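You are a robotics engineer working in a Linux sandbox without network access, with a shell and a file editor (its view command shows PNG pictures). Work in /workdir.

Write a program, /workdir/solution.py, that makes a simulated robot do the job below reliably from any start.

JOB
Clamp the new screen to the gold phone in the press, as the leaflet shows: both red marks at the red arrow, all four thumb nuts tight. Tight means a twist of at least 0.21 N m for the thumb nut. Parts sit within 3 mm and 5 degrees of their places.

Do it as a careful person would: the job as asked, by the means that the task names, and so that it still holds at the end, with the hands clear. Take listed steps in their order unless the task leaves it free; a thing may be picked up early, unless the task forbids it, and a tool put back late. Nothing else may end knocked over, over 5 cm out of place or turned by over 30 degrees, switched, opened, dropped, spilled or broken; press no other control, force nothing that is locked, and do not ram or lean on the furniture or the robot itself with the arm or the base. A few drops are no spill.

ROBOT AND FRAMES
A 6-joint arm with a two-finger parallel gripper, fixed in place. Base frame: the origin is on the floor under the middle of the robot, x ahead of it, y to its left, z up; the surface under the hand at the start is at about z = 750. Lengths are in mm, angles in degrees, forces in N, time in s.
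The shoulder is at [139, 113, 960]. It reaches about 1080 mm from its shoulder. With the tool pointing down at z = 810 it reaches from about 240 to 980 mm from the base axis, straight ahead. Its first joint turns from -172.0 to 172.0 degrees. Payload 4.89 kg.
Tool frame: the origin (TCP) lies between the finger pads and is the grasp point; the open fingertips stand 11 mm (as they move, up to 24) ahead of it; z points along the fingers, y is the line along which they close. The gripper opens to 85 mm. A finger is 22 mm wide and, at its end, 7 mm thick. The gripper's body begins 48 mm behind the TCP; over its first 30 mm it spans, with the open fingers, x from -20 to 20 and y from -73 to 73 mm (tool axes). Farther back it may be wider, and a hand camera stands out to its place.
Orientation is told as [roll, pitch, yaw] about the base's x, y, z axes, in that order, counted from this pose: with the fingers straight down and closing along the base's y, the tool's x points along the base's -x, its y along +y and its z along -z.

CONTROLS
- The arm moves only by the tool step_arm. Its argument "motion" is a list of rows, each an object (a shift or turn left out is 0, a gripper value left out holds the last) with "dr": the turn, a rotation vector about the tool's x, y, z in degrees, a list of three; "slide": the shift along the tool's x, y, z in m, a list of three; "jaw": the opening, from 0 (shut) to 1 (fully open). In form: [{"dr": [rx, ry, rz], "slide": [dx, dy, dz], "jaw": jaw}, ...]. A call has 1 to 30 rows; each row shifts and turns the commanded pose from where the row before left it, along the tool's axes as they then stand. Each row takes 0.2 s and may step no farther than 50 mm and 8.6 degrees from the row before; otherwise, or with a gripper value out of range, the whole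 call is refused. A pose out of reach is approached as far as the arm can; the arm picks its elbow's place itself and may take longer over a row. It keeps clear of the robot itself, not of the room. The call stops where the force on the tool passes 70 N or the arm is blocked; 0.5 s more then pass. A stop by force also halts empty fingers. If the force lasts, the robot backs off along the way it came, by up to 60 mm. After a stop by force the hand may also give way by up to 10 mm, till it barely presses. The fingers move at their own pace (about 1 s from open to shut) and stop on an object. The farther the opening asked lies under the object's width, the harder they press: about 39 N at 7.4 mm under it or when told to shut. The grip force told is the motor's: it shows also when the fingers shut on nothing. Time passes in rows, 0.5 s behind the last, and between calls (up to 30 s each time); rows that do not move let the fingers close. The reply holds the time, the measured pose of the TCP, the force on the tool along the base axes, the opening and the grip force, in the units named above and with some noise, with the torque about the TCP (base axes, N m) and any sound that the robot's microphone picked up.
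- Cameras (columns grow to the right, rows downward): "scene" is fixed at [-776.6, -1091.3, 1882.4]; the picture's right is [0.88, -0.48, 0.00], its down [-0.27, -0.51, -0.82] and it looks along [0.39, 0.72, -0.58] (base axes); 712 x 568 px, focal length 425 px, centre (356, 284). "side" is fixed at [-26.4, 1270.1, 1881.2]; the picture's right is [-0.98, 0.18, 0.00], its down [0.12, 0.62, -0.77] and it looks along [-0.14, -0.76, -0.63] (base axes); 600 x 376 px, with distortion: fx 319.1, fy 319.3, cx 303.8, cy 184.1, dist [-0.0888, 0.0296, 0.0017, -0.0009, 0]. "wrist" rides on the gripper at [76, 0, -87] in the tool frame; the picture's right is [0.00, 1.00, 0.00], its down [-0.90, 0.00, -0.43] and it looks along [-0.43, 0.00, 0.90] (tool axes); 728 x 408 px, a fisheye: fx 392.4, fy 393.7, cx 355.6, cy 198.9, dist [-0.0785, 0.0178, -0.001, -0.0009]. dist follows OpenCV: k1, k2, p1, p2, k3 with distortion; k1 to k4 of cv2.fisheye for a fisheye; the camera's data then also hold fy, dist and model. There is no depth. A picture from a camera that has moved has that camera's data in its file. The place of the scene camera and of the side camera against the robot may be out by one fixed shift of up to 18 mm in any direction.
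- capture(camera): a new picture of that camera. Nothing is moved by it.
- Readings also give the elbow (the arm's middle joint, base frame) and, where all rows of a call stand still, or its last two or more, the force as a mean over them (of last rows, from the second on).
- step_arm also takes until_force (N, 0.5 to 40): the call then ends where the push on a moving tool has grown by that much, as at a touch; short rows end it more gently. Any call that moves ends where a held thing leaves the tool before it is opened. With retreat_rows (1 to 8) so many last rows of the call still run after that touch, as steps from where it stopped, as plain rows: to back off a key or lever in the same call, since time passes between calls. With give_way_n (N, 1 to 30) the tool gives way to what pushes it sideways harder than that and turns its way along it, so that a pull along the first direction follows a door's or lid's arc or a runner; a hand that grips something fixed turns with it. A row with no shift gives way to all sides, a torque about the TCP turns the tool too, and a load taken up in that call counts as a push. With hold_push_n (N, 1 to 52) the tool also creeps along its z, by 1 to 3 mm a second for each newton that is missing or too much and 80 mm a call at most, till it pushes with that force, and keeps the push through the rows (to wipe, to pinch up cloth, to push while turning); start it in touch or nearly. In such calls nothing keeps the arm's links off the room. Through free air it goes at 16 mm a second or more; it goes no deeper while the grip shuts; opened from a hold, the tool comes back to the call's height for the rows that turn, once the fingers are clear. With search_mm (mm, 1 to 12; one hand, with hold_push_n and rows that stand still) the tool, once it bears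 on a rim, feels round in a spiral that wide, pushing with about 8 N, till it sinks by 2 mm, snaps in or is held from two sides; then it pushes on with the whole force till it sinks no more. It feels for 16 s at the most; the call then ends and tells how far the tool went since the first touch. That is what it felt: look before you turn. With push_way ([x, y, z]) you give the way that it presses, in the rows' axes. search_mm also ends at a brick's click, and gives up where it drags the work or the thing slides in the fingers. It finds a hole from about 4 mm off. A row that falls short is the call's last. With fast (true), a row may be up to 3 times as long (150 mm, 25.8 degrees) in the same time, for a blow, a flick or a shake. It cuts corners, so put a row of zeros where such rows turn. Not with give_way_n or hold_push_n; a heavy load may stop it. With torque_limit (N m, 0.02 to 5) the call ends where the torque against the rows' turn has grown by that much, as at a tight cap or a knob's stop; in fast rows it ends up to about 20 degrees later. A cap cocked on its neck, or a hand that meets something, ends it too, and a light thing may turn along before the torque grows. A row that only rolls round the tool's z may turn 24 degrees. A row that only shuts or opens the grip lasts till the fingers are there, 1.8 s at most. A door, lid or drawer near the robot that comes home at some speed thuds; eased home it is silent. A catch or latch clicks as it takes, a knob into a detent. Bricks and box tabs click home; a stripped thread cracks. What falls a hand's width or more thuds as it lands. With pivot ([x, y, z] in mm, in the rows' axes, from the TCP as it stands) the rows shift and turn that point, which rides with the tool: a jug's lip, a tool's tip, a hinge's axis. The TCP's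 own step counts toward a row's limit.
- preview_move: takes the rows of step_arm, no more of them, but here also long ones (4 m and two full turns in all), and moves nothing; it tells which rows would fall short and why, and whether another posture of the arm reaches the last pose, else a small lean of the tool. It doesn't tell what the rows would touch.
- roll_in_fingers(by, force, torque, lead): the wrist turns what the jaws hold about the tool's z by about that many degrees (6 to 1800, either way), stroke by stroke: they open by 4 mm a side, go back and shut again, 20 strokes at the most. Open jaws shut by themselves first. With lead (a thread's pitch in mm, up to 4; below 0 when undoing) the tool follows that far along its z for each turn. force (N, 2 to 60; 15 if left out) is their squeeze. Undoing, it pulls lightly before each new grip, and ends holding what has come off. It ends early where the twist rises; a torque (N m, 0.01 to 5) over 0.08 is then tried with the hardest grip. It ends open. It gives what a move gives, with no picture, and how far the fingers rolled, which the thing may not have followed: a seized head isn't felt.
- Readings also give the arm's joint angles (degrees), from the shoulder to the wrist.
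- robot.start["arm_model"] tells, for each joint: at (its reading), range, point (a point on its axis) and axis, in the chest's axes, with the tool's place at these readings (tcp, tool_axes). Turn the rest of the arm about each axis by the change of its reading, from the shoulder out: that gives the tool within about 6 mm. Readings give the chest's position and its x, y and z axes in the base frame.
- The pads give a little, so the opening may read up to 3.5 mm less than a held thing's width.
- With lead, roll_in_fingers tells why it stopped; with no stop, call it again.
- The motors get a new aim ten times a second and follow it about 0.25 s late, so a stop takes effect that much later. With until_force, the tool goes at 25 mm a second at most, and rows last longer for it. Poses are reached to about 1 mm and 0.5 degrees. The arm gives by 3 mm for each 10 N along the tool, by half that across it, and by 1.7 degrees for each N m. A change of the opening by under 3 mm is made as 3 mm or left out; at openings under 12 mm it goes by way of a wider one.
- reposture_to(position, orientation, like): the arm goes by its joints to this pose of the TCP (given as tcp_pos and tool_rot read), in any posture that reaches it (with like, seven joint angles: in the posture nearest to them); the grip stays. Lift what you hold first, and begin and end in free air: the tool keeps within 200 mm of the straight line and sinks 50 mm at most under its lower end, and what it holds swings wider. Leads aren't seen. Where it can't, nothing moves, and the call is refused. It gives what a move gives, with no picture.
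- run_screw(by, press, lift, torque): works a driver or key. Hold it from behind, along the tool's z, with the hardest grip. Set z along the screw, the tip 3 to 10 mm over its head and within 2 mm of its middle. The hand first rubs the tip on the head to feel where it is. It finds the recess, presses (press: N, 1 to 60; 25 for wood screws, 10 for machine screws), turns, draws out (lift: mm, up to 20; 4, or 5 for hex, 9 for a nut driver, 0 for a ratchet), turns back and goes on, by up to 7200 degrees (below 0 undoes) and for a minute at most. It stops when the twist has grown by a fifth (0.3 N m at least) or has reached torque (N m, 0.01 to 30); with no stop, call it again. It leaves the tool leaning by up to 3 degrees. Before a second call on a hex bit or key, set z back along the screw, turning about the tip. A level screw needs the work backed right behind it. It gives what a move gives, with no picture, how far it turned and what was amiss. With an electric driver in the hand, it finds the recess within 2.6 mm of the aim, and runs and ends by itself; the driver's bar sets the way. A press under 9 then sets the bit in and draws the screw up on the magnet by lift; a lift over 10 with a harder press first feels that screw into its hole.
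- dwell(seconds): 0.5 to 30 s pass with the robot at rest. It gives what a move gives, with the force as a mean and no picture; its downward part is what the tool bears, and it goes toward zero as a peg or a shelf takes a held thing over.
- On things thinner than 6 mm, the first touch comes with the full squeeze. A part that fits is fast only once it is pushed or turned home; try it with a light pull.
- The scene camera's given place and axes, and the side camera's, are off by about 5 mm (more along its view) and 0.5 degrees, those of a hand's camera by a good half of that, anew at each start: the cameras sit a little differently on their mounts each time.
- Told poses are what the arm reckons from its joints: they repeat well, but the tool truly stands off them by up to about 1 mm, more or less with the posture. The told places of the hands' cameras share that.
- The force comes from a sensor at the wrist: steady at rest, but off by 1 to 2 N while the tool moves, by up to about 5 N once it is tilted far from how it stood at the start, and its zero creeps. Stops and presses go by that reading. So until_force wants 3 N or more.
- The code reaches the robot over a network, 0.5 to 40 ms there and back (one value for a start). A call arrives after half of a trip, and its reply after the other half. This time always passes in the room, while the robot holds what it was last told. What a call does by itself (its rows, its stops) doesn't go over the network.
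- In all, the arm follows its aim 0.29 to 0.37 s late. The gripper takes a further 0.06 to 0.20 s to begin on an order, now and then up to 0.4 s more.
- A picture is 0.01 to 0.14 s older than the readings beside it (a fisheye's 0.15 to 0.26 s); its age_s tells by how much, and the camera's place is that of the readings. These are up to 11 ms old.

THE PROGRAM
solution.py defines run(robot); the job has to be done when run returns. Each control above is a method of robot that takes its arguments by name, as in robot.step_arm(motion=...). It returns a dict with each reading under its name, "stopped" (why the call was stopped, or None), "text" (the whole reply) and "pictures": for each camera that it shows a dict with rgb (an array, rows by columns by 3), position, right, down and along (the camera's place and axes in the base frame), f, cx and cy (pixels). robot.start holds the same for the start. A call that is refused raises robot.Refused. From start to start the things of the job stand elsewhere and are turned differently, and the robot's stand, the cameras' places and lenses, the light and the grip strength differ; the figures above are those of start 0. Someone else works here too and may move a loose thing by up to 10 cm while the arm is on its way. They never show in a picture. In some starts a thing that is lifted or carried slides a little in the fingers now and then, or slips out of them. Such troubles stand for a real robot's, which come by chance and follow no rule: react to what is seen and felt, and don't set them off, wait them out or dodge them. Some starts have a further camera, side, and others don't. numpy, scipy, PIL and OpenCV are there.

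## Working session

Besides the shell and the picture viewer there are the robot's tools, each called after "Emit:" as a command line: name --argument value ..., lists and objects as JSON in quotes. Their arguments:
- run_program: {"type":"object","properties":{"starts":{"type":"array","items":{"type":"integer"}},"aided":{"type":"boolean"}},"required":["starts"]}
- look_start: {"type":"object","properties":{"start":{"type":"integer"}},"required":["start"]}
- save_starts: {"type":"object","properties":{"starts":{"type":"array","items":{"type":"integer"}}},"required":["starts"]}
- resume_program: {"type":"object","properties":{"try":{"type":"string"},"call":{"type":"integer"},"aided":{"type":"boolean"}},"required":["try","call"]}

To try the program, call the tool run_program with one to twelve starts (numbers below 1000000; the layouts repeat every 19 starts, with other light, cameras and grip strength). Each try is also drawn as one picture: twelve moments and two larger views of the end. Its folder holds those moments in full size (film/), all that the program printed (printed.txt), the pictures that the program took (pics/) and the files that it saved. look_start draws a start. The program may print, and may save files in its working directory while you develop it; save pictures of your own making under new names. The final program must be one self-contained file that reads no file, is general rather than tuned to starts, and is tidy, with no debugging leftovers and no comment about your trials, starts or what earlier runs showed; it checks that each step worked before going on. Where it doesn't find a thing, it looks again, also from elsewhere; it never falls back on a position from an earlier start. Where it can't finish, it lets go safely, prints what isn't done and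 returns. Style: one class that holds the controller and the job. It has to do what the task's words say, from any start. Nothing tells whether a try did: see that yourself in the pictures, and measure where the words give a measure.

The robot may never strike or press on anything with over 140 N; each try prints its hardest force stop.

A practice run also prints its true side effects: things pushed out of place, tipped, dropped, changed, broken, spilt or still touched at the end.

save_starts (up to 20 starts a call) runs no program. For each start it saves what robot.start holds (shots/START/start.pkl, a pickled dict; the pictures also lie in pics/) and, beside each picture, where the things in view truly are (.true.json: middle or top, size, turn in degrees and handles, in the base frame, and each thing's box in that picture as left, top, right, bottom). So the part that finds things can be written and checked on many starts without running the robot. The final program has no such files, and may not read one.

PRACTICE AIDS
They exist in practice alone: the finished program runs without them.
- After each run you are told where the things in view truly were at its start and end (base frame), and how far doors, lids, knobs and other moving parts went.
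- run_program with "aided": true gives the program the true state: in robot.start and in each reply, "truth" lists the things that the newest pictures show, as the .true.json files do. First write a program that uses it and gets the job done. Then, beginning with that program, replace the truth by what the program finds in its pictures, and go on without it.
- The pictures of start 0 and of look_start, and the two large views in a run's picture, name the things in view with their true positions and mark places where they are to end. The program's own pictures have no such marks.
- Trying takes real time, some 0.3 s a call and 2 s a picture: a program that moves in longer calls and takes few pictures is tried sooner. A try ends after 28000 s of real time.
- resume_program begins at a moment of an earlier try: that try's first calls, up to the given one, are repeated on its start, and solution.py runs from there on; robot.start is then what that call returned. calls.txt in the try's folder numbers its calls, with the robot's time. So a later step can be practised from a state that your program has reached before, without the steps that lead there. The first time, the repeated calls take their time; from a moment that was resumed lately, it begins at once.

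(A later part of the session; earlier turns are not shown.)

View /workdir/v/a.png

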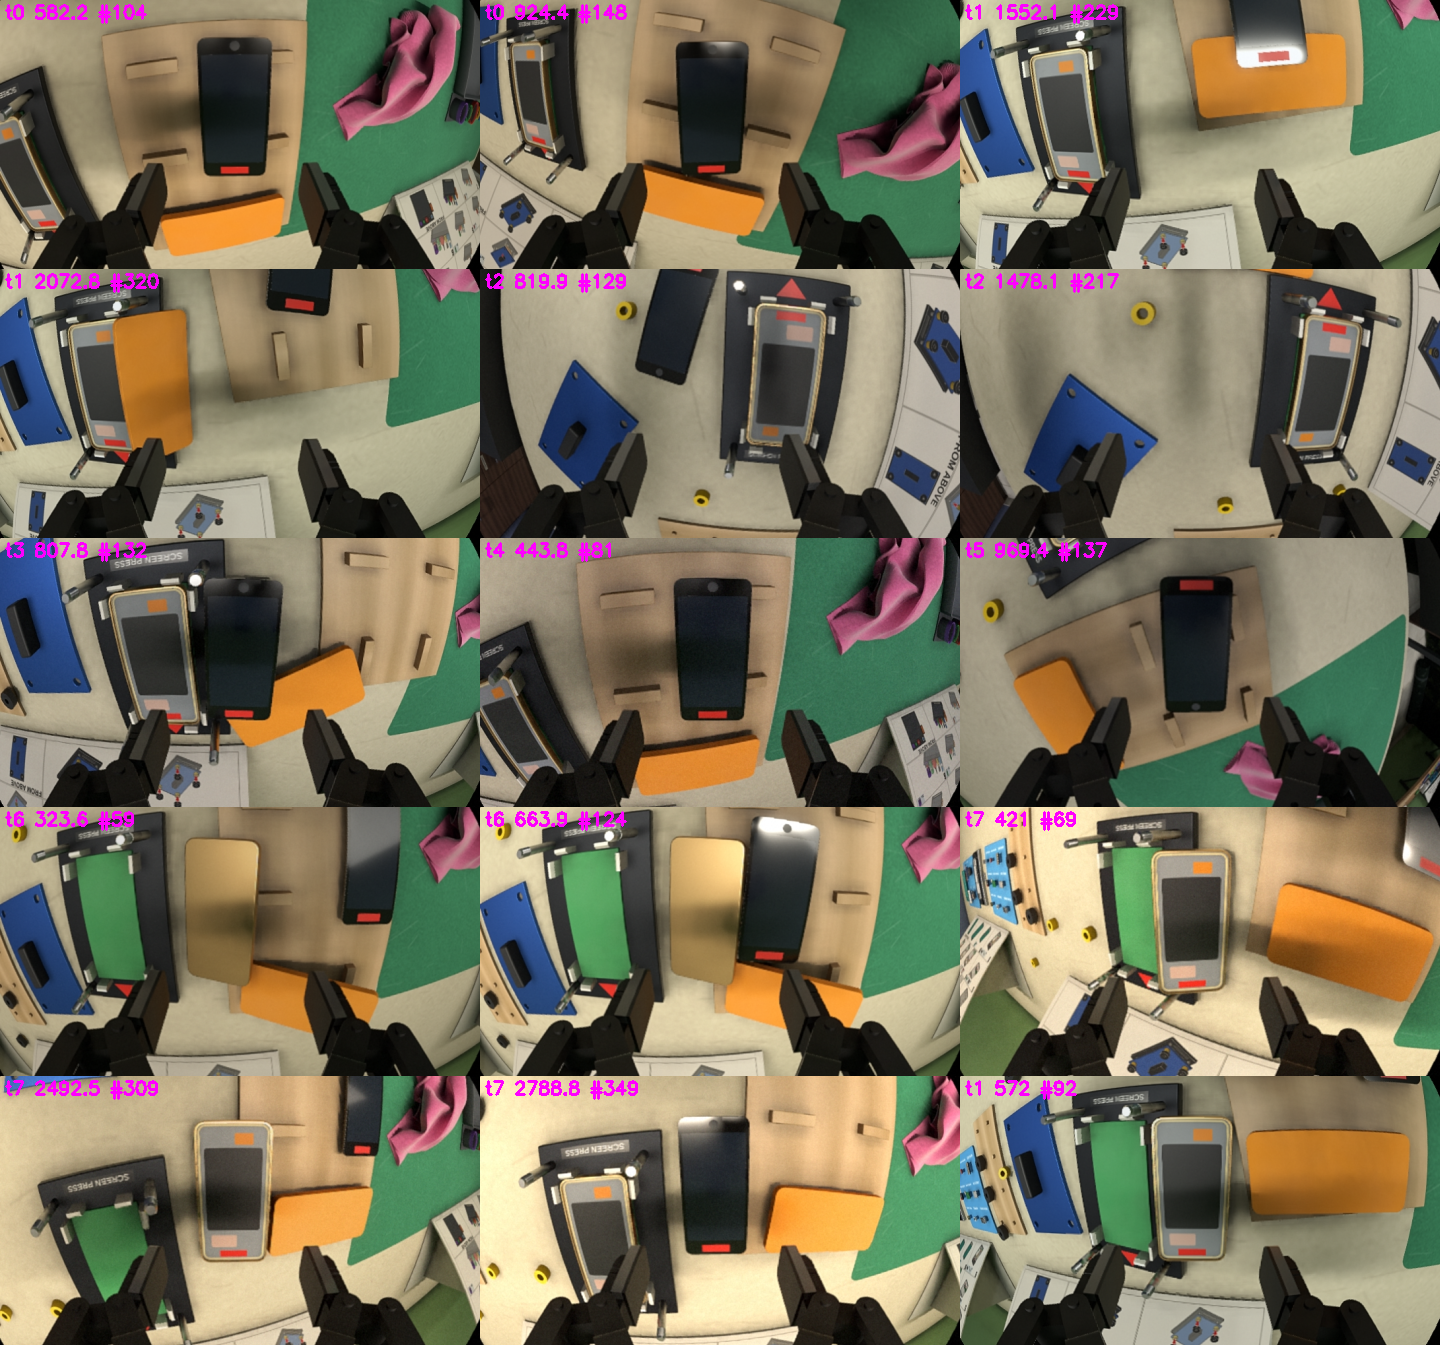

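```bash
cd /workdir && wc -l src/*.py && cat mk.sh && cat src/a_vision.py
```

```text
   396 src/a_vision.py
   390 src/a_vision_v3.py
   390 src/a_vision_v4.py
   387 src/a_vision_v5.py
   395 src/a_vision_v6.py
   396 src/a_vision_v7.py
  1012 src/b_job.py
   581 src/b_job_v1.py
   755 src/b_job_v2.py
   873 src/b_job_v3.py
   905 src/b_job_v4.py
   934 src/b_job_v5.py
   971 src/b_job_v6.py
   982 src/b_job_v7.py
    91 src/c_dev.py
  9458 total
#!/bin/sh
# mk.sh [dev [extra]]
cd /workdir; cat src/a_vision.py src/b_job.py > solution.py
[ "$1" = dev ] && cat src/c_dev.py >> solution.py
[ -n "$2" ] && cat $2 >> solution.py
python -m py_compile solution.py && wc -l solution.py
"""Clamp the new screen to the gold phone in the screen press.

Lengths are in mm, angles in degrees. A pose is a 4 x 4 matrix. The frame of a part lies in the
middle of its underside, with z up and x toward its red mark.
"""
from itertools import chain, islice, product
from types import SimpleNamespace

import cv2
import numpy as np
from scipy.optimize import least_squares
from scipy.spatial import cKDTree
from scipy.spatial.transform import Rotation

UP = np.array([0.0, 0.0, 1.0])


# ---------------------------------------------------------------------------------------- geometry

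def frame(place=(0, 0, 0), turn=(0, 0, 0)):
    """Pose (or stack of poses) from a place and a rotation vector."""
    place, turn = np.broadcast_arrays(np.asarray(place, float), np.asarray(turn, float))
    pose = np.zeros(place.shape[:-1] + (4, 4))
    pose[..., :3, :3] = Rotation.from_rotvec(np.radians(turn)).as_matrix()
    pose[..., :3, 3] = place
    pose[..., 3, 3] = 1
    return pose


def flat(place, yaw=0.0):
    return frame(place, (0, 0, yaw))


def moved(pose, shift):
    return frame(shift) @ pose


def transform(pose, points):
    return np.asarray(points, float) @ np.swapaxes(pose[..., :3, :3], -1, -2) + pose[..., None, :3, 3]


def turn_of(pose):
    return np.degrees(Rotation.from_matrix(pose[:3, :3]).as_rotvec())


def between(start, end):
    """The pose end as seen from the pose start."""
    return np.linalg.solve(start, end)


def wrap(angle, period=360.0):
    return (angle + period / 2) % period - period / 2


def bearing(vector):
    return np.degrees(np.arctan2(vector[1], vector[0]))


def heading(angle):
    return np.array([np.cos(np.radians(angle)), np.sin(np.radians(angle)), 0.0])


def tilt(pose):
    return np.degrees(np.arccos(min(1.0, abs(pose[2, 2]))))


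def length(vector):
    return float(np.linalg.norm(vector))


def apart(pose, other):
    """The level distance between two poses."""
    return length(pose[:2, 3] - other[:2, 3])


# ------------------------------------------------------------------------------------- part models
# An outline has one row for each point on an edge: x, y, the outward normal, the heights of the
# wall's foot and top, and the weights of red, green and blue that are higher inside than outside.

RED, GREEN, BLUE = (1, -0.5, -0.5), (-0.5, 1, -0.5), (-0.8, 0, 0.8)
ORANGE, YELLOW = (0.8, 0, -0.8), (0.5, 0.5, -1)
DARK, LIGHT = (-1 / 3,) * 3, (1 / 3,) * 3
SOOT = (0, -0.3, -0.7)  # dark, even against blue that lies in shade


def edge(points, normals, heights, tone):
    return np.array([(*p, *n, *heights, *tone) for p, n in zip(points, normals)], float)


def polygon(corners, margins, counts, heights, tone):
    corners = np.array(corners, float)
    points, normals = [], []
    for i, (a, b) in enumerate(zip(corners, np.roll(corners, -1, 0))):
        along, margin = (b - a) / length(b - a), margins[i % len(margins)]
        points += list(np.linspace(a + margin * along, b - margin * along, counts[i % len(counts)]))
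        normals += [(along[1], -along[0])] * counts[i % len(counts)]
    return edge(points, normals, heights, tone)


def rectangle(x, size, margins, counts, heights, tone):
    corners = np.array([(-1, -1), (1, -1), (1, 1), (-1, 1)]) * size / 2 + (x, 0)
    return polygon(corners, margins, counts, heights, tone)


def circle(middle, diameter, count, heights, tone, hole=False):
    normals = np.array([heading(a)[:2] for a in np.arange(count) * 360 / count])
    return edge(normals * diameter / 2 + middle, -normals if hole else normals, heights, tone)


def roller(span, diameter, axis, tone):
    """A cylinder that lies along x, with its axis at this height."""
    rim = np.array([heading(angle)[:2] for angle in np.linspace(45, 135, 7)]) * diameter / 2
    ends = [(x, y, way, 0, z) for x, way in zip(span, (-1, 1)) for y, z in rim]
    sides = [(x, way * 0.483 * diameter, 0, way, 0.13 * diameter)
             for x in np.arange(span[0] + 1.5, span[1] - 1, 1.5) for way in (-1, 1)]
    return np.array([(*row[:4], axis - row[4], axis + row[4], *tone) for row in ends + sides])


def model(name, outlines, vivid=-np.inf, **figures):
    """A part; it is sought by a spot (x, z, size) of its telling tone, which is at least so vivid."""
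    return SimpleNamespace(name=name, outline=np.vstack(outlines), vivid=vivid, **figures)


def variant(record, **changes):
    return SimpleNamespace(**{**vars(record), **changes})


STUDS = np.array([(72, 41), (-72, -41), (72, -41), (-72, 41)], float)  # in crosswise order
STUD_HEIGHT, PITCH = 61.0, 1.25

BASE = model('press', [
    rectangle(0, (180, 110), (4,), (14, 9), (0, 10.6), DARK),
    polygon([(70.3, -13.6), (88.1, 0), (70.3, 13.6)], (5,), (5,), (10.7, 10.7), RED)],
    size=(180, 110, 10.6), spot=(76.5, 10.7, 18), tone=RED, period=360, grain=3, rests=(0,))
PRESS = variant(BASE, outline=np.vstack([
    rectangle(0, (122, 58), (28, 18), (12, 5), (15.4, 15.4), GREEN), BASE.outline]))
STUD_TOPS = [model('stud', [circle((0, 0), 6.3, 16, (0, 0), tone)], size=(8, 8, 0), period=0)
             for tone in (LIGHT, DARK)]  # they mirror the lamp or the hand

# Figures for handling: the width between the fingers, their opening and squeeze, the height of their
# tips on the part; its height in the press (seat) and before it is lowered (hover), how far beyond the
# seat it is aimed, with what push at most, how far over the seat it may be let go (play), and how far
# over it it may then appear to lie (slack).

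PHONE = model('phone', [
    rectangle(-6, (70, 44), (3,), (10, 6), (7.1, 7.1), DARK),
    rectangle(0, (115, 50.4), (8,), (14, 6), (7.1, 7.1), BLUE),
    rectangle(53, (7, 24), (2.5, 3), (2, 7), (7.1, 7.1), RED)],
    size=(124, 59, 9), spot=(53, 7.1, 14), tone=RED, period=360, grain=3, rests=(16, 6, 0), fallen=(),
    width=59, opening=72, squeeze=54, tips=1.5, soft=False,
    seat=15.4, hover=32, beyond=5, push=4, play=6, slack=3.3)
SCREEN = model('screen', [
    rectangle(0, (119.3, 54.3), (8,), (16, 8), (0, 2.6), DARK)[:-8],  # glare may blur the unmarked end
    rectangle(53, (7.5, 24.5), (2.5, 3), (2, 8), (2.6, 2.6), RED),
    circle((-53.1, 0), 7.2, 10, (2.6, 2.6), LIGHT)],
    size=(119.3, 54.3, 2.6), spot=(53, 2.6, 14), tone=RED, period=360, grain=3, rests=(16, 6, 0), fallen=(),
    width=54.3, opening=68, squeeze=51, tips=-0.7, soft=False,
    seat=22.5, hover=36, beyond=3, push=4, play=8, slack=3.3)
PAD = model('foam pad', [
    rectangle(0, (123.5, 58.6), (8,), (18, 12), (0, 8), ORANGE)],
    size=(123.5, 58.6, 8), spot=(0, 8, 70), tone=ORANGE, vivid=0.6, period=180, grain=8, rests=(16, 6, 0), fallen=(),
    width=58.6, opening=72, squeeze=50, tips=1.5, soft=True,
    seat=25.1, hover=38, beyond=3, push=4, play=6, slack=4.3)
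PLATE = model('pressure plate', [
    rectangle(0, (172, 106), (4,), (16, 12), (0, 6), BLUE),
    rectangle(0, (52, 18), (5,), (6, 3), (6, 28), np.negative(BLUE)),
    *[circle(stud, 10, 6, (0, 6), BLUE, hole=True) for stud in STUDS]],
    size=(172, 106, 6), spot=(0, 6, 120), tone=BLUE, period=180, grain=12, rests=(0,), fallen=(),
    width=18, opening=40, squeeze=6, tips=9, soft=False,
    seat=33.1, hover=68, beyond=3, push=10, play=6, slack=3.3)
PLATE_RIM = variant(PLATE, outline=PLATE.outline[:-24])  # without the holes, which the rings cover

# The ways a fallen ring may lie; ring is its own pose in such a shape.
BUFFER_ON_EDGE = model('buffer', [
    roller((-6, 6), 17.7, 8.85, YELLOW)],
    size=(12, 18, 17.7), spot=(0, 9, 19), tone=YELLOW, vivid=0.95, period=180, grain=2,
    ring=frame((-6, 0, 8.85), (0, 90, 0)))
NUT_ON_EDGE = model('thumb nut', [
    roller((-3.5, 7.5), 27.4, 13.7, SOOT),
    roller((-7.5, -3.5), 16, 13.7, ORANGE)[np.r_[:7, 14:16]]],
    size=(15, 28, 27.4), spot=(2, 14, 24), tone=SOOT, period=360, grain=2, ring=frame((-7, 0, 13.7), (0, 90, 0)))
NUT_OVERTURNED = model('thumb nut', [
    circle((0, 0), 27.4, 30, (0, 11), SOOT),
    circle((0, 0), 16, 14, (11, 15), ORANGE)],
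    size=(28, 28, 15), spot=(0, 6, 34), tone=SOOT, period=0, grain=2, ring=frame((0, 0, 14), (0, 180, 0)))

BUFFER = model('buffer', [
    circle((0, 0), 17.7, 32, (0.2, 12), YELLOW),
    circle((0, 0), 8.9, 10, (12, 12), LIGHT, hole=True)],
    size=(18, 18, 12), spot=(0, 8, 19), tone=YELLOW, vivid=0.8, period=0, grain=3, rests=(3, 39),
    fallen=(BUFFER_ON_EDGE,),
    width=17.7, opening=32, squeeze=14.5, tips=6, soft=True,
    seat=39.1, hover=68, beyond=-4, push=8, play=7, slack=7)
NUT = model('thumb nut', [
    circle((0, 0), 27.4, 36, (4, 15), SOOT),
    circle((0, 0), 8.1, 10, (15, 15), LIGHT, hole=True)],
    size=(28, 28, 15), spot=(0, 10, 30), tone=SOOT, period=0, grain=3, rests=(3, 39),
    fallen=(NUT_ON_EDGE, NUT_OVERTURNED),
    width=27.4, opening=42, squeeze=22, tips=6, soft=False,
    seat=58.7, hover=68, beyond=5, push=4, play=1.2, slack=2)


# ------------------------------------------------------------------------------------------ vision

PINHOLE = (1 / 3, 2 / 15, 17 / 315, 62 / 2835)  # the series of the tangent, as a fisheye's distortion


def fingertip(gap):
    """How far the fingertips stand ahead of the TCP at this opening."""
    return np.interp(gap, (0, 18, 28.5, 40.5, 50.4, 59, 70.5, 85.2),
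                     (23.8, 24.1, 23.5, 22.5, 20.8, 19.0, 16.0, 10.7))


def project(view, points):
    local = (points - view.pose[:3, 3]) @ view.pose[:3, :3]
    radius = np.hypot(local[..., 0], local[..., 1]) + 1e-9
    angle = np.minimum(np.arctan2(radius, local[..., 2]), 1.5)
    bent = angle * np.polyval(view.lens, angle * angle)
    return local[..., :2] * (bent / radius)[..., None] * view.focal + view.centre


def rays(view, pixels):
    plane = (np.asarray(pixels, float) - view.centre) / view.focal
    angle = bent = np.linalg.norm(plane, axis=-1, keepdims=True) + 1e-9
    for _ in range(8):
        angle = bent / np.polyval(view.lens, angle * angle)
    return np.concatenate([plane * np.sin(angle) / bent, np.cos(angle)], -1) @ view.pose[:3, :3].T


def sample(image, pixels):
    """Values of an image at a two-dimensional array of pixels; NaN where it shows nothing."""
    return cv2.remap(image, pixels.astype(np.float32), None, cv2.INTER_LINEAR,
                     borderMode=cv2.BORDER_CONSTANT, borderValue=(np.nan,) * 3)


def hide(view, pose, corners):
    """Blank out a convex body in the view."""
    corners = np.asarray(corners, float)
    points = (corners[:, None] + corners[None]).reshape(-1, 3) / 2
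    hull = cv2.convexHull(project(view, transform(pose, points)).round().astype(np.int32))
    covered = cv2.fillConvexPoly(np.zeros(view.rgb.shape[:2], np.uint8), hull, 1) > 0
    view.rgb[covered] = view.log[covered] = np.nan


def make_view(picture, mount):
    """A picture with its camera; mount is the error in the camera's told pose."""
    told = frame(picture['position'])
    axes = np.column_stack([picture['right'], picture['down'], picture['along']])
    told[:3, :3] = Rotation.from_matrix(axes).as_matrix()
    rgb = cv2.GaussianBlur(np.asarray(picture['rgb'], np.float32), (0, 0), 0.7)
    return SimpleNamespace(
        told=told, pose=told @ mount, rgb=rgb, log=np.log(rgb + 10),
        focal=np.array([picture['f'], picture.get('fy', picture['f'])]),
        centre=np.array([picture['cx'], picture['cy']]),
        lens=np.r_[np.asarray(picture['dist'] if picture.get('model') == 'fisheye' else PINHOLE)[3::-1], 1])


def hide_fingers(view, tool, gap):
    half, tip = gap / 2, fingertip(gap)
    for side in (-1, 1):
        finger = [(half - 1, tip + 1), (half + 9, tip + 1), (half - 1, tip - 45), (half + 17, tip - 32)]
        linkage = [(half, tip - 46), (half + 24, tip - 46), (66, -66), (66, -85), (0, -85), (0, -55)]
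        hide(view, tool, [(x, side * y, z) for x in (-12, 12) for y, z in finger])
        hide(view, tool, [(x, side * y, z) for x in (-20, 20) for y, z in linkage])


def silhouette(part, poses, view):
    """The outline's points in the part's frame: each wall's top if it faces away, else its foot."""
    outline = part.outline
    eye = np.einsum('...ji,...j->...i', poses[..., :3, :3], view.pose[:3, 3] - poses[..., :3, 3])
    facing = ((eye[..., None, :2] - outline[:, :2]) * outline[:, 2:4]).sum(-1) > 0
    height = np.where(facing, outline[:, 4], outline[:, 5])[..., None]
    points = np.concatenate([np.broadcast_to(outline[:, :2], facing.shape + (2,)), height], -1)
    return points, np.pad(outline[:, 2:4], ((0, 0), (0, 1)))


def contrast(part, poses, views, probe):
    """For each pose, how well the colours on both sides of the outline fit the part (1 at best)."""
    total = 0
    for view in views:
        points, normals = silhouette(part, poses, view)
        inner, outer = (sample(view.log, project(view, transform(poses, points + step * normals)))
                        for step in (-probe, probe))
        step = np.nan_to_num(((inner - outer) * part.outline[:, 6:]).sum(-1))
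        total = total + np.tanh(step / 0.35).mean(-1)
    return total / len(views)


def climb(part, pose, views, grain, free=(0, 1, 5)):
    """Shift and turn a pose by ever finer steps, along its free axes, toward the best contrast."""
    moves = np.zeros((3 ** len(free), 6))
    moves[:, free] = list(product((0, -1, 1), repeat=len(free)))
    moves[:, 3:] *= 100 / max(part.size[0], 25)
    middle = frame((0, 0, part.size[2] / 2))
    while grain > 0.6:
        for _ in range(3):
            poses = pose @ middle @ frame(moves[:, :3] * grain, moves[:, 3:] * grain) @ np.linalg.inv(middle)
            scores = contrast(part, poses, views, max(grain, 1.5))
            pose = poses[scores.argmax()]
            if scores.argmax() == 0:
                break
        grain /= 2
    return pose, scores.max()


def spots(part, view, level, near=None, radius=650):
    """Places on the bench where a patch of the part's telling colour stands out."""
    _, height, size = part.spot
    pitch = min(size / 9, 6)
    middle = np.r_[(view.pose[:3, 3] if near is None else near)[:2], level + height]
    steps = np.arange(-radius - size, radius + size, pitch)
    grid = middle + np.stack([*np.meshgrid(steps, steps), np.zeros((len(steps),) * 2)], -1)
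    tone = sample(view.log @ np.float32(part.tone), project(view, grid))
    seen = np.isfinite(tone).astype(np.float32)
    core, surround = (cv2.GaussianBlur(np.nan_to_num(tone), (0, 0), width / pitch)
                      / (cv2.GaussianBlur(seen, (0, 0), width / pitch) + 1e-6) for width in (size / 3.5, size / 1.5))
    response = (core - surround) * seen * (np.linalg.norm(grid - middle, axis=-1) < radius)
    strongest, brightest = (cv2.dilate(image, np.ones((9, 9), np.uint8)) for image in (response, np.nan_to_num(tone)))
    peaks = (response > 0.15) & (response >= strongest) & (brightest > part.vivid)
    return grid[peaks][np.argsort(-response[peaks])[:20]]


def detect(part, view, level, near=None, radius=650, lean=(0, 0, 0)):
    """Poses of the part, level or with this lean, that the view suggests, with their scores, the best first."""
    turns = frame(turn=np.arange(0, part.period or 1, 3.0)[:, None] * UP) @ frame(turn=lean)
    found = []
    for spot in spots(part, view, level, near, radius):
        poses = frame(spot) @ turns @ frame((-part.spot[0], 0, -part.spot[1]))
        pose = poses[contrast(part, poses, [view], part.grain).argmax()]
        poses = pose @ frame([(x, y, 0) for x, y in product(np.arange(-4, 5) * part.grain, repeat=2)])
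        pose = poses[contrast(part, poses, [view], part.grain).argmax()]
        found.append(climb(part, pose, [view], part.grain, (0, 1, 5) if part.period else (0, 1)))
    return sorted(found, key=lambda item: -item[1])


def find_edges(part, pose, view, reach):
    """Where the outline's edges lie in the view, looking reach pixels to either side."""
    points, normals = silhouette(part, pose, view)
    pixels = project(view, transform(pose, points))
    along = project(view, transform(pose, points + 0.1 * np.cross(UP, normals))) - pixels
    along /= np.linalg.norm(along, axis=1, keepdims=True) + 1e-12
    across = along[:, ::-1] * (1, -1)
    outward = project(view, transform(pose, points + 0.1 * normals)) - pixels
    across *= np.sign((outward * across).sum(1, keepdims=True))
    steps = np.arange(-reach - 1, reach + 1.1, 0.25)
    line = pixels[:, None] + steps[:, None] * across[:, None]
    colours = np.mean([sample(view.rgb, line + k * along[:, None]) for k in (-1, 0, 1)], 0)
    profile = (colours * part.outline[:, None, 6:]).sum(-1)
    drop = np.nan_to_num(profile[:, :-8] - profile[:, 8:], nan=-1e3)
    top, rows = drop.argmax(1), np.arange(len(drop))
    before, after = drop[rows, top - 1], drop[rows, np.minimum(top + 1, drop.shape[1] - 1)]
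    good = (top > 0) & (top < drop.shape[1] - 1) & (drop[rows, top] > 4) & (np.minimum(before, after) > 0)
    weight = np.maximum(drop - 0.7 * drop[rows, top, None], 0) * (abs(np.arange(drop.shape[1]) - top[:, None]) < 7)
    offset = weight @ steps[4:-4] / (weight.sum(1) + 1e-9)
    visible = np.isfinite(profile[:, len(steps) // 2]).sum()
    return points[good], (pixels + offset[:, None] * across)[good], across[good], visible


def refine(part, pose, views, spread, mount=None):
    """Fit a pose to the edges in the views; spread tells how far each of its six axes may be off.

    With mount, the camera's mounting error is fitted as well. The result holds the pose, the share
    of the outline that is in view and the share of this that lies on edges.
    """
    spread = np.r_[spread, (4, 4, 4, 0.6, 0.6, 0.6), 0.4, np.full(3 * len(views), 0.25)]
    free = spread > 0
    free[6:12], free[13:] = mount is not None, len(views) > 1
    middle = frame((0, 0, part.size[2] / 2))

    def state(x):
        """The pose, the mount, the blur's shift of the edges and each camera with its own error."""
        values = np.zeros(len(spread))
        values[free] = x * spread[free]
        fitted = None if mount is None else mount @ frame(values[6:9], values[9:12])
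        cameras = [variant(v, pose=moved(v.pose if mount is None else v.told @ fitted, shift))
                   for v, shift in zip(views, values[13:].reshape(-1, 3))]
        return pose @ middle @ frame(values[:3], values[3:6]) @ np.linalg.inv(middle), fitted, values[12], cameras

    def misses(x):
        now, _, blur, cameras = state(x)
        return np.concatenate([((project(camera, transform(now, points)) - pixels) * across).sum(1) + blur
                               for camera, (points, pixels, across, _) in zip(cameras, edges)])

    def residuals(x):
        miss = misses(x) / (0.2 * reach)
        return np.r_[np.sign(miss) * np.sqrt(np.log1p(miss * miss)), x]

    x = np.zeros(free.sum())
    for reach in (5, 3, 2):
        now, _, _, cameras = state(x)
        edges = [find_edges(part, now, camera, reach) for camera in cameras]
        x = least_squares(residuals, x, max_nfev=8).x
    now, fitted, _, _ = state(x)
    visible = sum(item[3] for item in edges)
    return SimpleNamespace(pose=now, mount=fitted, seen=visible / len(part.outline) / len(views),
                           support=(abs(misses(x)) < 0.8).sum() / max(visible, 1))
```

```bash
cd /workdir && sed -n 1,420p src/b_job.py
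```

```text
def too_dull(part, pose, view):
    """Whether a flat part's telling colour is missing at a pose."""
    spot = transform(pose, [(part.spot[0], 0, part.spot[1])])
    return sample(view.log, project(view, spot[None]))[0, 0] @ part.tone < part.vivid


def track(part, expected, views):
    """The pose of a part within a few mm of where it is expected, or None; height and lean take two views."""
    stereo = len(views) > 1
    pose, score = climb(part, expected, views, 3, (0, 1, 2, 5) if stereo else (0, 1, 5))
    fit = refine(part, pose, views, (3, 3, 3, 1, 1, 2) if stereo else (3, 3, 0.4, 0.2, 0.2, 2))
    found = fit.support > 0.5 and fit.seen > 0.3 and score > 0.35 * fit.seen
    return fit.pose if found and not too_dull(part, fit.pose, views[-1]) else None


def candidates(part, guess, view, level, radius):
    """Level poses of a resting part within a radius of a guess, the likeliest first."""
    found = [climb(part, guess, [view], 3, (0, 1, 5) if part.period else (0, 1))]
    for rest in part.rests if radius else ():
        found += detect(part, view, level + rest, guess[:3, 3], radius + part.spot[0])
    found.sort(key=lambda item: -item[1] if part.period else apart(item[0], guess) // 12 - item[1])
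    return [pose for pose, score in found if score > 0.4][:5]


def leaning_candidates(part, guess, view, level, radius):
    """Yield poses of a flat part that leans on something within a radius of a guess, the likeliest first."""
    leans = [(way * angle, 0, 0) for angle in (25, 45) for way in (-1, 1)] + [(0, 20, 0), (0, -20, 0)]
    found = [climb(part, pose, [view], 6, range(6)) for lean in leans
             for pose, _ in detect(part, view, level + 28, guess[:3, 3], radius + part.spot[0], lean)[:2]]
    yield from [pose for pose, score in sorted(found, key=lambda item: -item[1]) if score > 0.4][:4]


def measure_flat(part, pose, views):
    """The fit of a flat part near a pose, level unless it clearly leans; None if it isn't there."""
    lying = refine(part, pose, views, (4, 4, 4 if len(views) > 1 else 0.8, 0.4, 0.4, 3))
    for free in ((0, 1, 2, 5), range(6), range(6)):
        pose, score = climb(part, pose, views, 3, free)
    leaning = refine(part, pose, views, (4, 4, 4, 2, 2, 3))
    fit = leaning if leaning.support > lying.support + 0.15 * (tilt(leaning.pose) < 5) else lying
    return fit if fit.support > 0.6 and score > 0.5 and not too_dull(part, fit.pose, views[-1]) else None


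def locate_flat(part, guess, view, level, radius):
    """The pose of a flat part within a radius of a guess; None if it isn't there."""
    search = (part, guess, view, level, radius)
    fits = (measure_flat(part, pose, [view]) for pose in chain(candidates(*search), leaning_candidates(*search)))
    return next((fit.pose for fit in fits if fit), None)


def range_flat(part, pose, views, level):
    """The pose of a flat part from two views, where the first alone has left its height in doubt; or None."""
    sight = (pose - views[0].pose)[:3, 3]
    starts = [pose] + [moved(pose, sight * (level + rest - pose[2, 3]) / sight[2]) for rest in part.rests]
    fits = [fit for fit in (measure_flat(part, climb(part, start, views, 3, (0, 1, 2, 5))[0], views)
                            for start in starts) if fit]
    return max(fits, key=lambda fit: fit.support).pose if fits else None


def collar_up(pose, view):
    """Whether a nut shows its brass collar on top, as it does when it lies upside down."""
    rings = [[radius * heading(angle) + NUT.size[2] * UP for angle in range(0, 360, 15)] for radius in (6.2, 11.5)]
    inner, outer = np.nan_to_num(sample(view.log, project(view, transform(pose, rings))) @ ORANGE).mean(1)
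    return inner > outer + 0.2


def locate_ring(part, guess, views, level, radius):
    """The pose of an upright ring within a radius of a guess, from one or two views; None if it isn't there."""
    stereo = len(views) > 1
    for pose in candidates(part, guess, views[-1], level, radius):
        pose, score = max((climb(part, start, views, 3, (0, 1, 2, 3, 4) if stereo else (0, 1, 3, 4))
                           for start in (flat(pose[:3, 3]), pose)), key=lambda item: item[1])
        fit = refine(part, pose, views, (4, 4, 4 * stereo, 15, 15, 0))
        if fit.support > 0.6 and score > 0.5 and tilt(fit.pose) < 40:
            return None if part is NUT and collar_up(fit.pose, views[-1]) else fit.pose
    return None


def locate_threaded(part, place, views):
    """The pose of a ring on or over the stud at a place, from two views; None if it isn't there."""
    wall = variant(part, outline=part.outline[:-10])  # without the hole, which the stud fills
    poses = frame(place[:3, 3] + list(product((-3, 0, 3), (-3, 0, 3), range(-14, 24, 2))))
    pose, score = climb(wall, poses[contrast(wall, poses, views, 2).argmax()], views, 2, (0, 1, 2))
    fit = refine(wall, pose, views, (2, 2, 2, 0, 0, 0))
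    return fit.pose if score > 0.5 and fit.support > 0.5 else None


def locate_fallen(part, guess, views, level):
    """The shape and pose of a ring that lies on its edge or upside down near a guess; None if there is none."""
    found = [(shape, *climb(shape, pose @ flat((0, 0, 0), turn), views, 3, (0, 1, 2, 5)))
             for shape, rest in product(part.fallen, part.rests)
             for pose, _ in detect(shape, views[-1], level + rest, guess[:3, 3], 60)[:3]
             for turn in range(0, shape.period or 90, 90)]
    for shape, pose, score in sorted(found, key=lambda item: -item[2])[:3]:
        fit = refine(shape, pose, views, (3, 3, 3, 3, 3, 8 * bool(shape.period)))
        if fit.support > 0.6 and score > 0.75:
            return shape, fit.pose
    return None


def calibrate(views, level):
    """The camera's mounting error and the pose of the press, from views of it from many sides."""
    seen = []
    for view in views:
        for pose, score in detect(PRESS, view, level)[:1]:
            fit = refine(PRESS, pose, [view], (8, 8, 8, 1.5, 1.5, 3))
            if score > 0.4 and fit.support > 0.6:
                seen.append((view, fit.pose))
    if len(seen) < 4:
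        return None

    def residuals(x):
        mount, press = frame(x[:3], x[3:6]), flat(x[6:9], x[9])
        errors = [between(press, view.told @ mount @ between(view.pose, pose)) for view, pose in seen]
        return np.concatenate([x[:3] / 4, x[3:6] / 0.6,
                               *[np.r_[e[:3, 3] / 0.5, turn_of(e) / (0.5, 0.5, 0.2)] for e in errors]])

    last = seen[-1][1]
    x = least_squares(residuals, np.r_[np.zeros(6), last[:3, 3], bearing(last[:, 0])], loss='soft_l1').x
    fit = refine(PRESS, flat(x[6:9], x[9]), [view for view, _ in seen], (3, 3, 3, 0, 0, 1), frame(x[:3], x[3:6]))
    return fit if fit.support > 0.6 else None


def depth_points(view, neighbours):
    """Points in space for those pixels of a view that match both of its neighbours at one depth."""
    def mean(image):
        return cv2.blur(image, (7, 7))

    def grey(source, pixels):
        image = np.nan_to_num(sample(source.log, pixels).mean(-1))
        return image, mean(image), np.sqrt(np.maximum(mean(image * image) - mean(image) ** 2, 1e-6))

    def likeness(other, points):
        image, average, spread = grey(other, project(other, points))
        return (mean(own * image) - own_average * average) / (own_spread * spread)

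    rows, columns = view.log.shape[:2]
    pixels = np.stack(np.meshgrid(np.arange(0, columns, 2.0), np.arange(0, rows, 2.0)), -1)
    lines, (own, own_average, own_spread) = rays(view, pixels), grey(view, pixels)
    depths = 1 / np.linspace(1 / 1100, 1 / 190, 70)
    scores = np.array([np.min([likeness(other, view.pose[:3, 3] + depth * lines) for other in neighbours], 0)
                       for depth in depths])
    best = scores.argmax(0)
    rival = np.where(abs(np.arange(len(depths))[:, None, None] - best) > 3, scores, -1).max(0)
    sure = (scores.max(0) > np.maximum(0.8, rival + 0.15)) & (own_spread > 0.03) & (mean(np.float32(own == 0)) == 0)
    return (view.pose[:3, 3] + depths[best][..., None] * lines)[sure]


def tall_things(views, level):
    """Points on whatever stands tall on the bench, from a row of views."""
    clouds = [depth_points(view, (left, right)) for left, view, right in zip(views, views[1:], views[2:])]
    clouds = [points[points[:, 2] > level + 35] for points in clouds]
    cloud = np.vstack(clouds)
    counts = np.array([cKDTree(points).query_ball_point(cloud, 10, return_length=True) for points in clouds])
    return 6 * np.unique((cloud[((counts >= 3).sum(0) >= 2) & (counts.sum(0) >= 20)] / 6).round(), axis=0)


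def clutter(part, pose, view, tools):
    """For each tool pose, how many edges the view shows where the fingers come down beside a part."""
    view = variant(view, rgb=view.rgb.copy(), log=view.log.copy())
    hide(view, pose, box(part, 2))
    slope = np.hypot(*np.gradient(view.log, axis=(0, 1))).max(-1)
    span = np.linspace(part.width / 2 + 3, part.opening / 2 + 11, 12)
    prints = [(x, side * y, 3) for x in np.linspace(-14, 14, 20) for y in span for side in (-1, 1)]
    middles = [transform(tool, [(0, 0, fingertip(part.width) + part.tips)])[0] for tool in tools]
    stands = frame(middles, [yaw_and_lean(tool)[0] * UP for tool in tools])
    edges = sample(slope, project(view, transform(stands, prints)))
    return np.nan_to_num(np.clip(10 * edges - 0.3, 0, 1), nan=0.08).mean(1)


def box(part, margin):
    x, y, z = part.size
    return list(product((-x / 2 - margin, x / 2 + margin), (-y / 2 - margin, y / 2 + margin), (0, z)))


# ----------------------------------------------------------------------------------------- the arm

BENCH = 750.0  # roughly; the true level is measured on the press
CRUISE = 108.0  # height of the TCP over the bench at which hand and load clear the studs
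SNUG, ENOUGH, TIGHT = 0.12, 0.26, 0.34  # N m; the last two leave a margin over the 0.21 that is asked for
FREE_STROKES = 11  # half turns that leave a nut just clear of its buffer
NUT_FREE = 38.0  # opening at which the fingers turn freely round a nut
SHOVING_GAP = 22.0  # opening at which both fingers bear on the end of a flat part
DOWN = frame(turn=(0, 180, 0))
CAMERA = np.array([76.36, 0.0, -85.79])
WRIST_BACK, WRIST_ASIDE, WRIST_LINK, ARM_LENGTH, ROLL_LIMIT = 242.0, 134.0, 100.0, 810.0, 173.0
HAND = np.array(  # spheres that fill the hand: x, y, z in the tool frame, and the radius
    [(0, side * y, z, radius) for side in (-1, 1)
     for y, z, radius in ((24, 10, 12), (28, -10, 15), (36, -30, 20), (48, -58, 24), (45, -80, 24), (22, -65, 24))]
    + [(0, 0, z, 45) for z in range(-100, -270, -30)] + [(76, 0, -92, 28), (50, 0, -105, 28)], float)

PRESS_BULK = cKDTree(  # points on the loaded press: the rims of its base and plate, the handle, the nuts
    [(x, y, z) for x, y in BASE.outline[:46, :2] for z in (10, 39)] + [(x, 0, 55) for x in range(-24, 25, 6)]
    + [(*stud + 11 * heading(angle)[:2], z) for stud in STUDS for angle in range(0, 360, 45) for z in (50, 65)])


def hand(place, yaw, pitch=0.0):
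    """Tool pose with the fingers down; a pitch below 0 points them away from the camera's side."""
    return flat(place, yaw) @ frame(turn=(0, pitch, 0)) @ DOWN


def yaw_and_lean(tool):
    axis = np.cross(-UP, tool[:3, 2])
    lean = axis / (length(axis) + 1e-12) * tilt(tool)
    return bearing(-(frame(turn=-lean) @ tool)[:3, 0]), lean


def backed(tool, height):
    """The tool pose drawn back along the fingers till it is at least at this height."""
    return tool @ frame((0, 0, min(0.0, (height - tool[2, 3]) / tool[2, 2])))


def centred(grip, part):
    """A part's pose in the tool frame once the fingers have squared it up between them."""
    y = np.array([0, np.sign(grip[1, 1]) if part.period else 1, 0])
    z = grip[:3, 2] * (1, 0, 1)
    pose = frame(grip[:3, 3] * (1, 0, 1))
    pose[:3, :3] = np.column_stack([np.cross(y, z) / length(z), y, z / length(z)])
    return pose


def seated(part, pose, place):
    """Whether a part at this pose is in the middle of its place and down on it."""
    return apart(pose, place) < 2.5 and pose[2, 3] < place[2, 3] + part.slack


def rolls(angle, step=24.0):
    count = int(np.ceil(abs(angle) / step))
    return [{'dr': [0, 0, angle / count]}] * count


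class ScreenPress:
    """Drives the arm by the wrist camera and builds up the press as the leaflet shows."""

    def __init__(self, robot):
        self.robot = robot
        self.bias = np.zeros(3)  # of the TCP's readings against those of the camera
        self.note(robot.start)
        self.aim = self.tool  # the commanded pose, from which the robot counts its rows
        self.shoulder = np.add(robot.start['chest position'], robot.start['arm_model']['point'][0])
        self.mount, self.level = np.eye(4), BENCH
        self.obstacles = cKDTree(np.zeros((1, 3)))
        self.views, self.homes = [], {}  # pictures of the bench; where the flat parts lay
        self.press = None
        self.marker = (PRESS, np.eye(4))  # what the press is followed by, and its pose in the press
        self.phone_place = np.eye(4)
        self.studs = np.c_[STUDS, np.full(4, STUD_HEIGHT)]  # their tops, in the press
        self.served = 0  # so many studs carry a ring of the kind being fitted
        self.part = self.grip = None  # what the fingers hold, and its pose in the tool frame
        self.snags = []  # the grasps that have failed on the part being fetched
        self.todo = ['phone', 'screen', 'foam pad', 'pressure plate', 'buffers', 'thumb nuts', 'tightening']

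    # --------------------------------------------------------------------------------- controller

    def note(self, reply):
        self.reply, self.gap = reply, reply['finger_gap']
        turn = Rotation.from_euler('xyz', reply['tool_rot'], degrees=True).as_rotvec(degrees=True)
        self.tool = frame(reply['tcp_pos'] - self.bias, turn) @ DOWN

    def swing(self, tool):
        """The first joint's angle for a tool pose, and how far the arm has to stretch for it."""
        wrist = tool[:3, 3] - WRIST_BACK * tool[:3, 2] - self.shoulder
        angle = bearing(wrist) - np.degrees(np.arcsin(min(1.0, WRIST_ASIDE / length(wrist[:2]))))
        link = np.cross(tool[:3, 2], heading(angle + 90))
        return angle, length(wrist - WRIST_ASIDE * heading(angle + 90) - WRIST_LINK * link / length(link))

    def roll(self, tool):
        """The last joint's angle for a tool pose."""
        return wrap(self.swing(tool)[0] - yaw_and_lean(tool)[0])

    def upright(self, place, roll=0.0):
        """Tool pose straight down with the last joint at this angle."""
        return hand(place, self.swing(hand(place, 0))[0] - roll)

    def path(self, start, goal, step):
        """Poses along a straight line, turning the way round that the last joint allows."""
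        (yaw, lean), (_, goal_lean) = yaw_and_lean(start), yaw_and_lean(goal)
        roll = np.clip(self.roll(goal), -ROLL_LIMIT, ROLL_LIMIT)
        turn = self.swing(goal)[0] - self.swing(start)[0] - roll + self.roll(start)
        shift = goal[:3, 3] - start[:3, 3]
        count = int(max(length(shift) / step, (abs(turn) + length(goal_lean - lean)) / 8)) + 1
        share = np.linspace(0, 1, count + 1)[:, None]
        return (frame(start[:3, 3] + share * shift, lean + share * (goal_lean - lean))
                @ frame(turn=(yaw + share * turn) * UP) @ DOWN)

    def step(self, rows, **stops):
        """Run rows and keep track of the commanded pose; False if the tool was stopped or fell short."""
        self.note(self.robot.step_arm(motion=rows, **stops))
        for row in rows:
            self.aim = self.aim @ frame(np.multiply(row.get('slide', (0, 0, 0)), 1000), row.get('dr', (0, 0, 0)))
        error = between(self.aim, self.tool)
        arrived = not self.reply['stopped'] and length(error[:3, 3]) < 4 and length(turn_of(error)) < 3
        self.aim = self.aim @ frame(error[:3, 3] / 2, turn_of(error) / 2) if arrived else self.tool
        return arrived

    def move(self, goal, step=40, **stops):
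        """Go straight to a tool pose; False if the tool didn't get there."""
        poses = self.path(self.aim, goal, step)
        rows = [{'dr': turn_of(row).tolist(), 'slide': (row[:3, 3] / 1000).tolist()}
                for row in between(poses[:-1], poses[1:])]
        return all(self.step(rows[first:first + 30], **stops) for first in range(0, len(rows), 30))

    def feel(self, goal, step=5):
        """Go gently toward a tool pose; False if something was touched on the way."""
        return self.move(goal, step, until_force=4)

    def clearance(self, tools, obstacles=None):
        """The least distance between the hand, at any of these poses, and the obstacles."""
        return float(((obstacles or self.obstacles).query(transform(tools, HAND[:, :3]))[0] - HAND[:, 3]).min())

    def avoid(self, points):
        self.obstacles = cKDTree(np.vstack([self.obstacles.data, points]))

    def strain(self, tool):
        """How ill it suits the arm to come down on a tool pose beside the press; infinite if it can't."""
        line = tool @ frame([(0, 0, -back) for back in range(0, 140, 20)])
        roll, room = abs(self.roll(tool)), self.clearance(line)
        if roll > ROLL_LIMIT - 4 or room < -5 or max(self.swing(end)[1] for end in line[::6]) > ARM_LENGTH:
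            return np.inf
        room = min(room, self.clearance(between(self.press, line), PRESS_BULK))
        return max(0.0, 25 - room) + 3 * max(0.0, 10 - room) + roll / 30 + 3 * max(0.0, roll - 150)

    def travel(self, goal):
        """Go to a tool pose by the lowest way that is clear of the tall things."""
        def room(route):
            return min(20.0, self.clearance(self.path(route[0], route[1], 20)))

        heights, pace = self.level + CRUISE + np.arange(0, 200, 45), 25 if self.part else 40
        for pose in max(([backed(self.aim, height), backed(goal, height), goal] for height in heights), key=room):
            step = between(self.aim, pose)
            if (length(step[:3, 3]) > 1.5 or length(turn_of(step)) > 1) and not self.move(pose, pace):
                return False
        return True

    def rise(self, height=CRUISE):
        self.travel(backed(self.aim, self.level + height))

    def jaw(self, opening):
        self.note(self.robot.step_arm(motion=[{'jaw': opening / 85}]))

    def settle(self):
        self.note(self.robot.dwell(seconds=0.5))

    def look(self):
        self.settle()
        view = make_view(self.robot.capture(camera='wrist')['pictures']['wrist'], self.mount)
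        self.bias = self.bias + 0.2 * (transform(self.tool, [CAMERA])[0] - view.told[:3, 3])
        hide_fingers(view, self.tool, self.gap)
        return view

    def look_from(self, place, yaw, pitch):
        self.travel(hand(place, yaw, pitch) @ frame(-CAMERA))
        return self.look()

    def look_twice(self, tool):
        """Two views of what lies under the camera at a tool pose, the second from that pose."""
        views = []
        for shift in (55, 0):
            self.travel(tool @ frame((shift, 0, 0)))
            views.append(self.look())
        return views

    def look_over(self, angle, radius, pitch):
        """A view from high over the bench, at a bearing and distance from the arm's axis."""
        place = self.shoulder + radius * heading(angle)
        return self.look_from((*place[:2], self.level + 375), angle, pitch)

    # ------------------------------------------------------------------------------ finding things

    def bearing_of(self, pose):
        return bearing(pose[:3, 3] - self.shoulder)

    def find_press(self):
        """Search the bench for the press, beginning where the scene camera suggests the work is."""
        scene = make_view(self.robot.start['pictures']['scene'], np.eye(4))
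        hints = detect(PLATE, scene, self.level, self.shoulder, 950)
        first = self.bearing_of(hints[0][0] if hints else self.tool)
        for (radius, pitch), offset in product(((400, 0), (560, -12), (380, 15)), (0, 35, -35, 70, -70, 105, -105)):
            if abs(first + offset) < 130:
                for pose, score in detect(PRESS, self.look_over(first + offset, radius, pitch), self.level)[:1]:
                    if score > 0.5:
                        return pose
        raise RuntimeError('the press was not found')

    def survey(self):
        """Picture the work place, set the camera right on the press and map what stands tall."""
        for _ in range(3):
            self.rise(295)
            self.jaw(0)
            press = self.find_press()
            ahead = self.bearing_of(press)
            near = [self.look_over(ahead + offset, 370, 6) for offset in (-35, 0, 35)]
            far = [self.look_over(ahead + offset, 560, -12) for offset in range(32, -33, -8)]
            self.jaw(85)
            around = []
            for yaw, pitch in ((0, 0), (-85, 0), (-40, 25), (40, -15), (85, 0)):
                sight = hand((0, 0, 0), ahead + yaw, pitch - 25.5)[:3, 2]
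                around.append(self.look_from(press[:3, 3] + 15 * UP - 225 * sight, ahead + yaw, pitch))
            fit = calibrate(near + far[::4] + around, self.level)
            if fit:
                self.mount, self.press, self.level = fit.mount, fit.pose, fit.pose[2, 3]
                self.views = [variant(view, pose=view.told @ self.mount) for view in near + far]
                self.avoid(tall_things(self.views[3:], self.level))
                return
        raise RuntimeError('the press could not be measured')

    def in_press(self, pose):
        return (abs(between(self.press, pose)[:2, 3]) < np.array(BASE.size[:2]) / 2).all()

    def may_lie(self, pose):
        """Whether a ring seen at this pose can be a loose one, on the bench or on the plate."""
        height = pose[2, 3] - self.level
        if not self.in_press(pose):
            return -4 < height < 22 and apart(pose, self.press) < 700
        place = between(self.press, pose)[:2, 3]
        on_handle = (abs(place) < (34, 13)).all()
        return 33 < height < 47 and not on_handle and min(length(place - stud) for stud in STUDS) > 9

    def behind_tall_things(self, pose, view):
```

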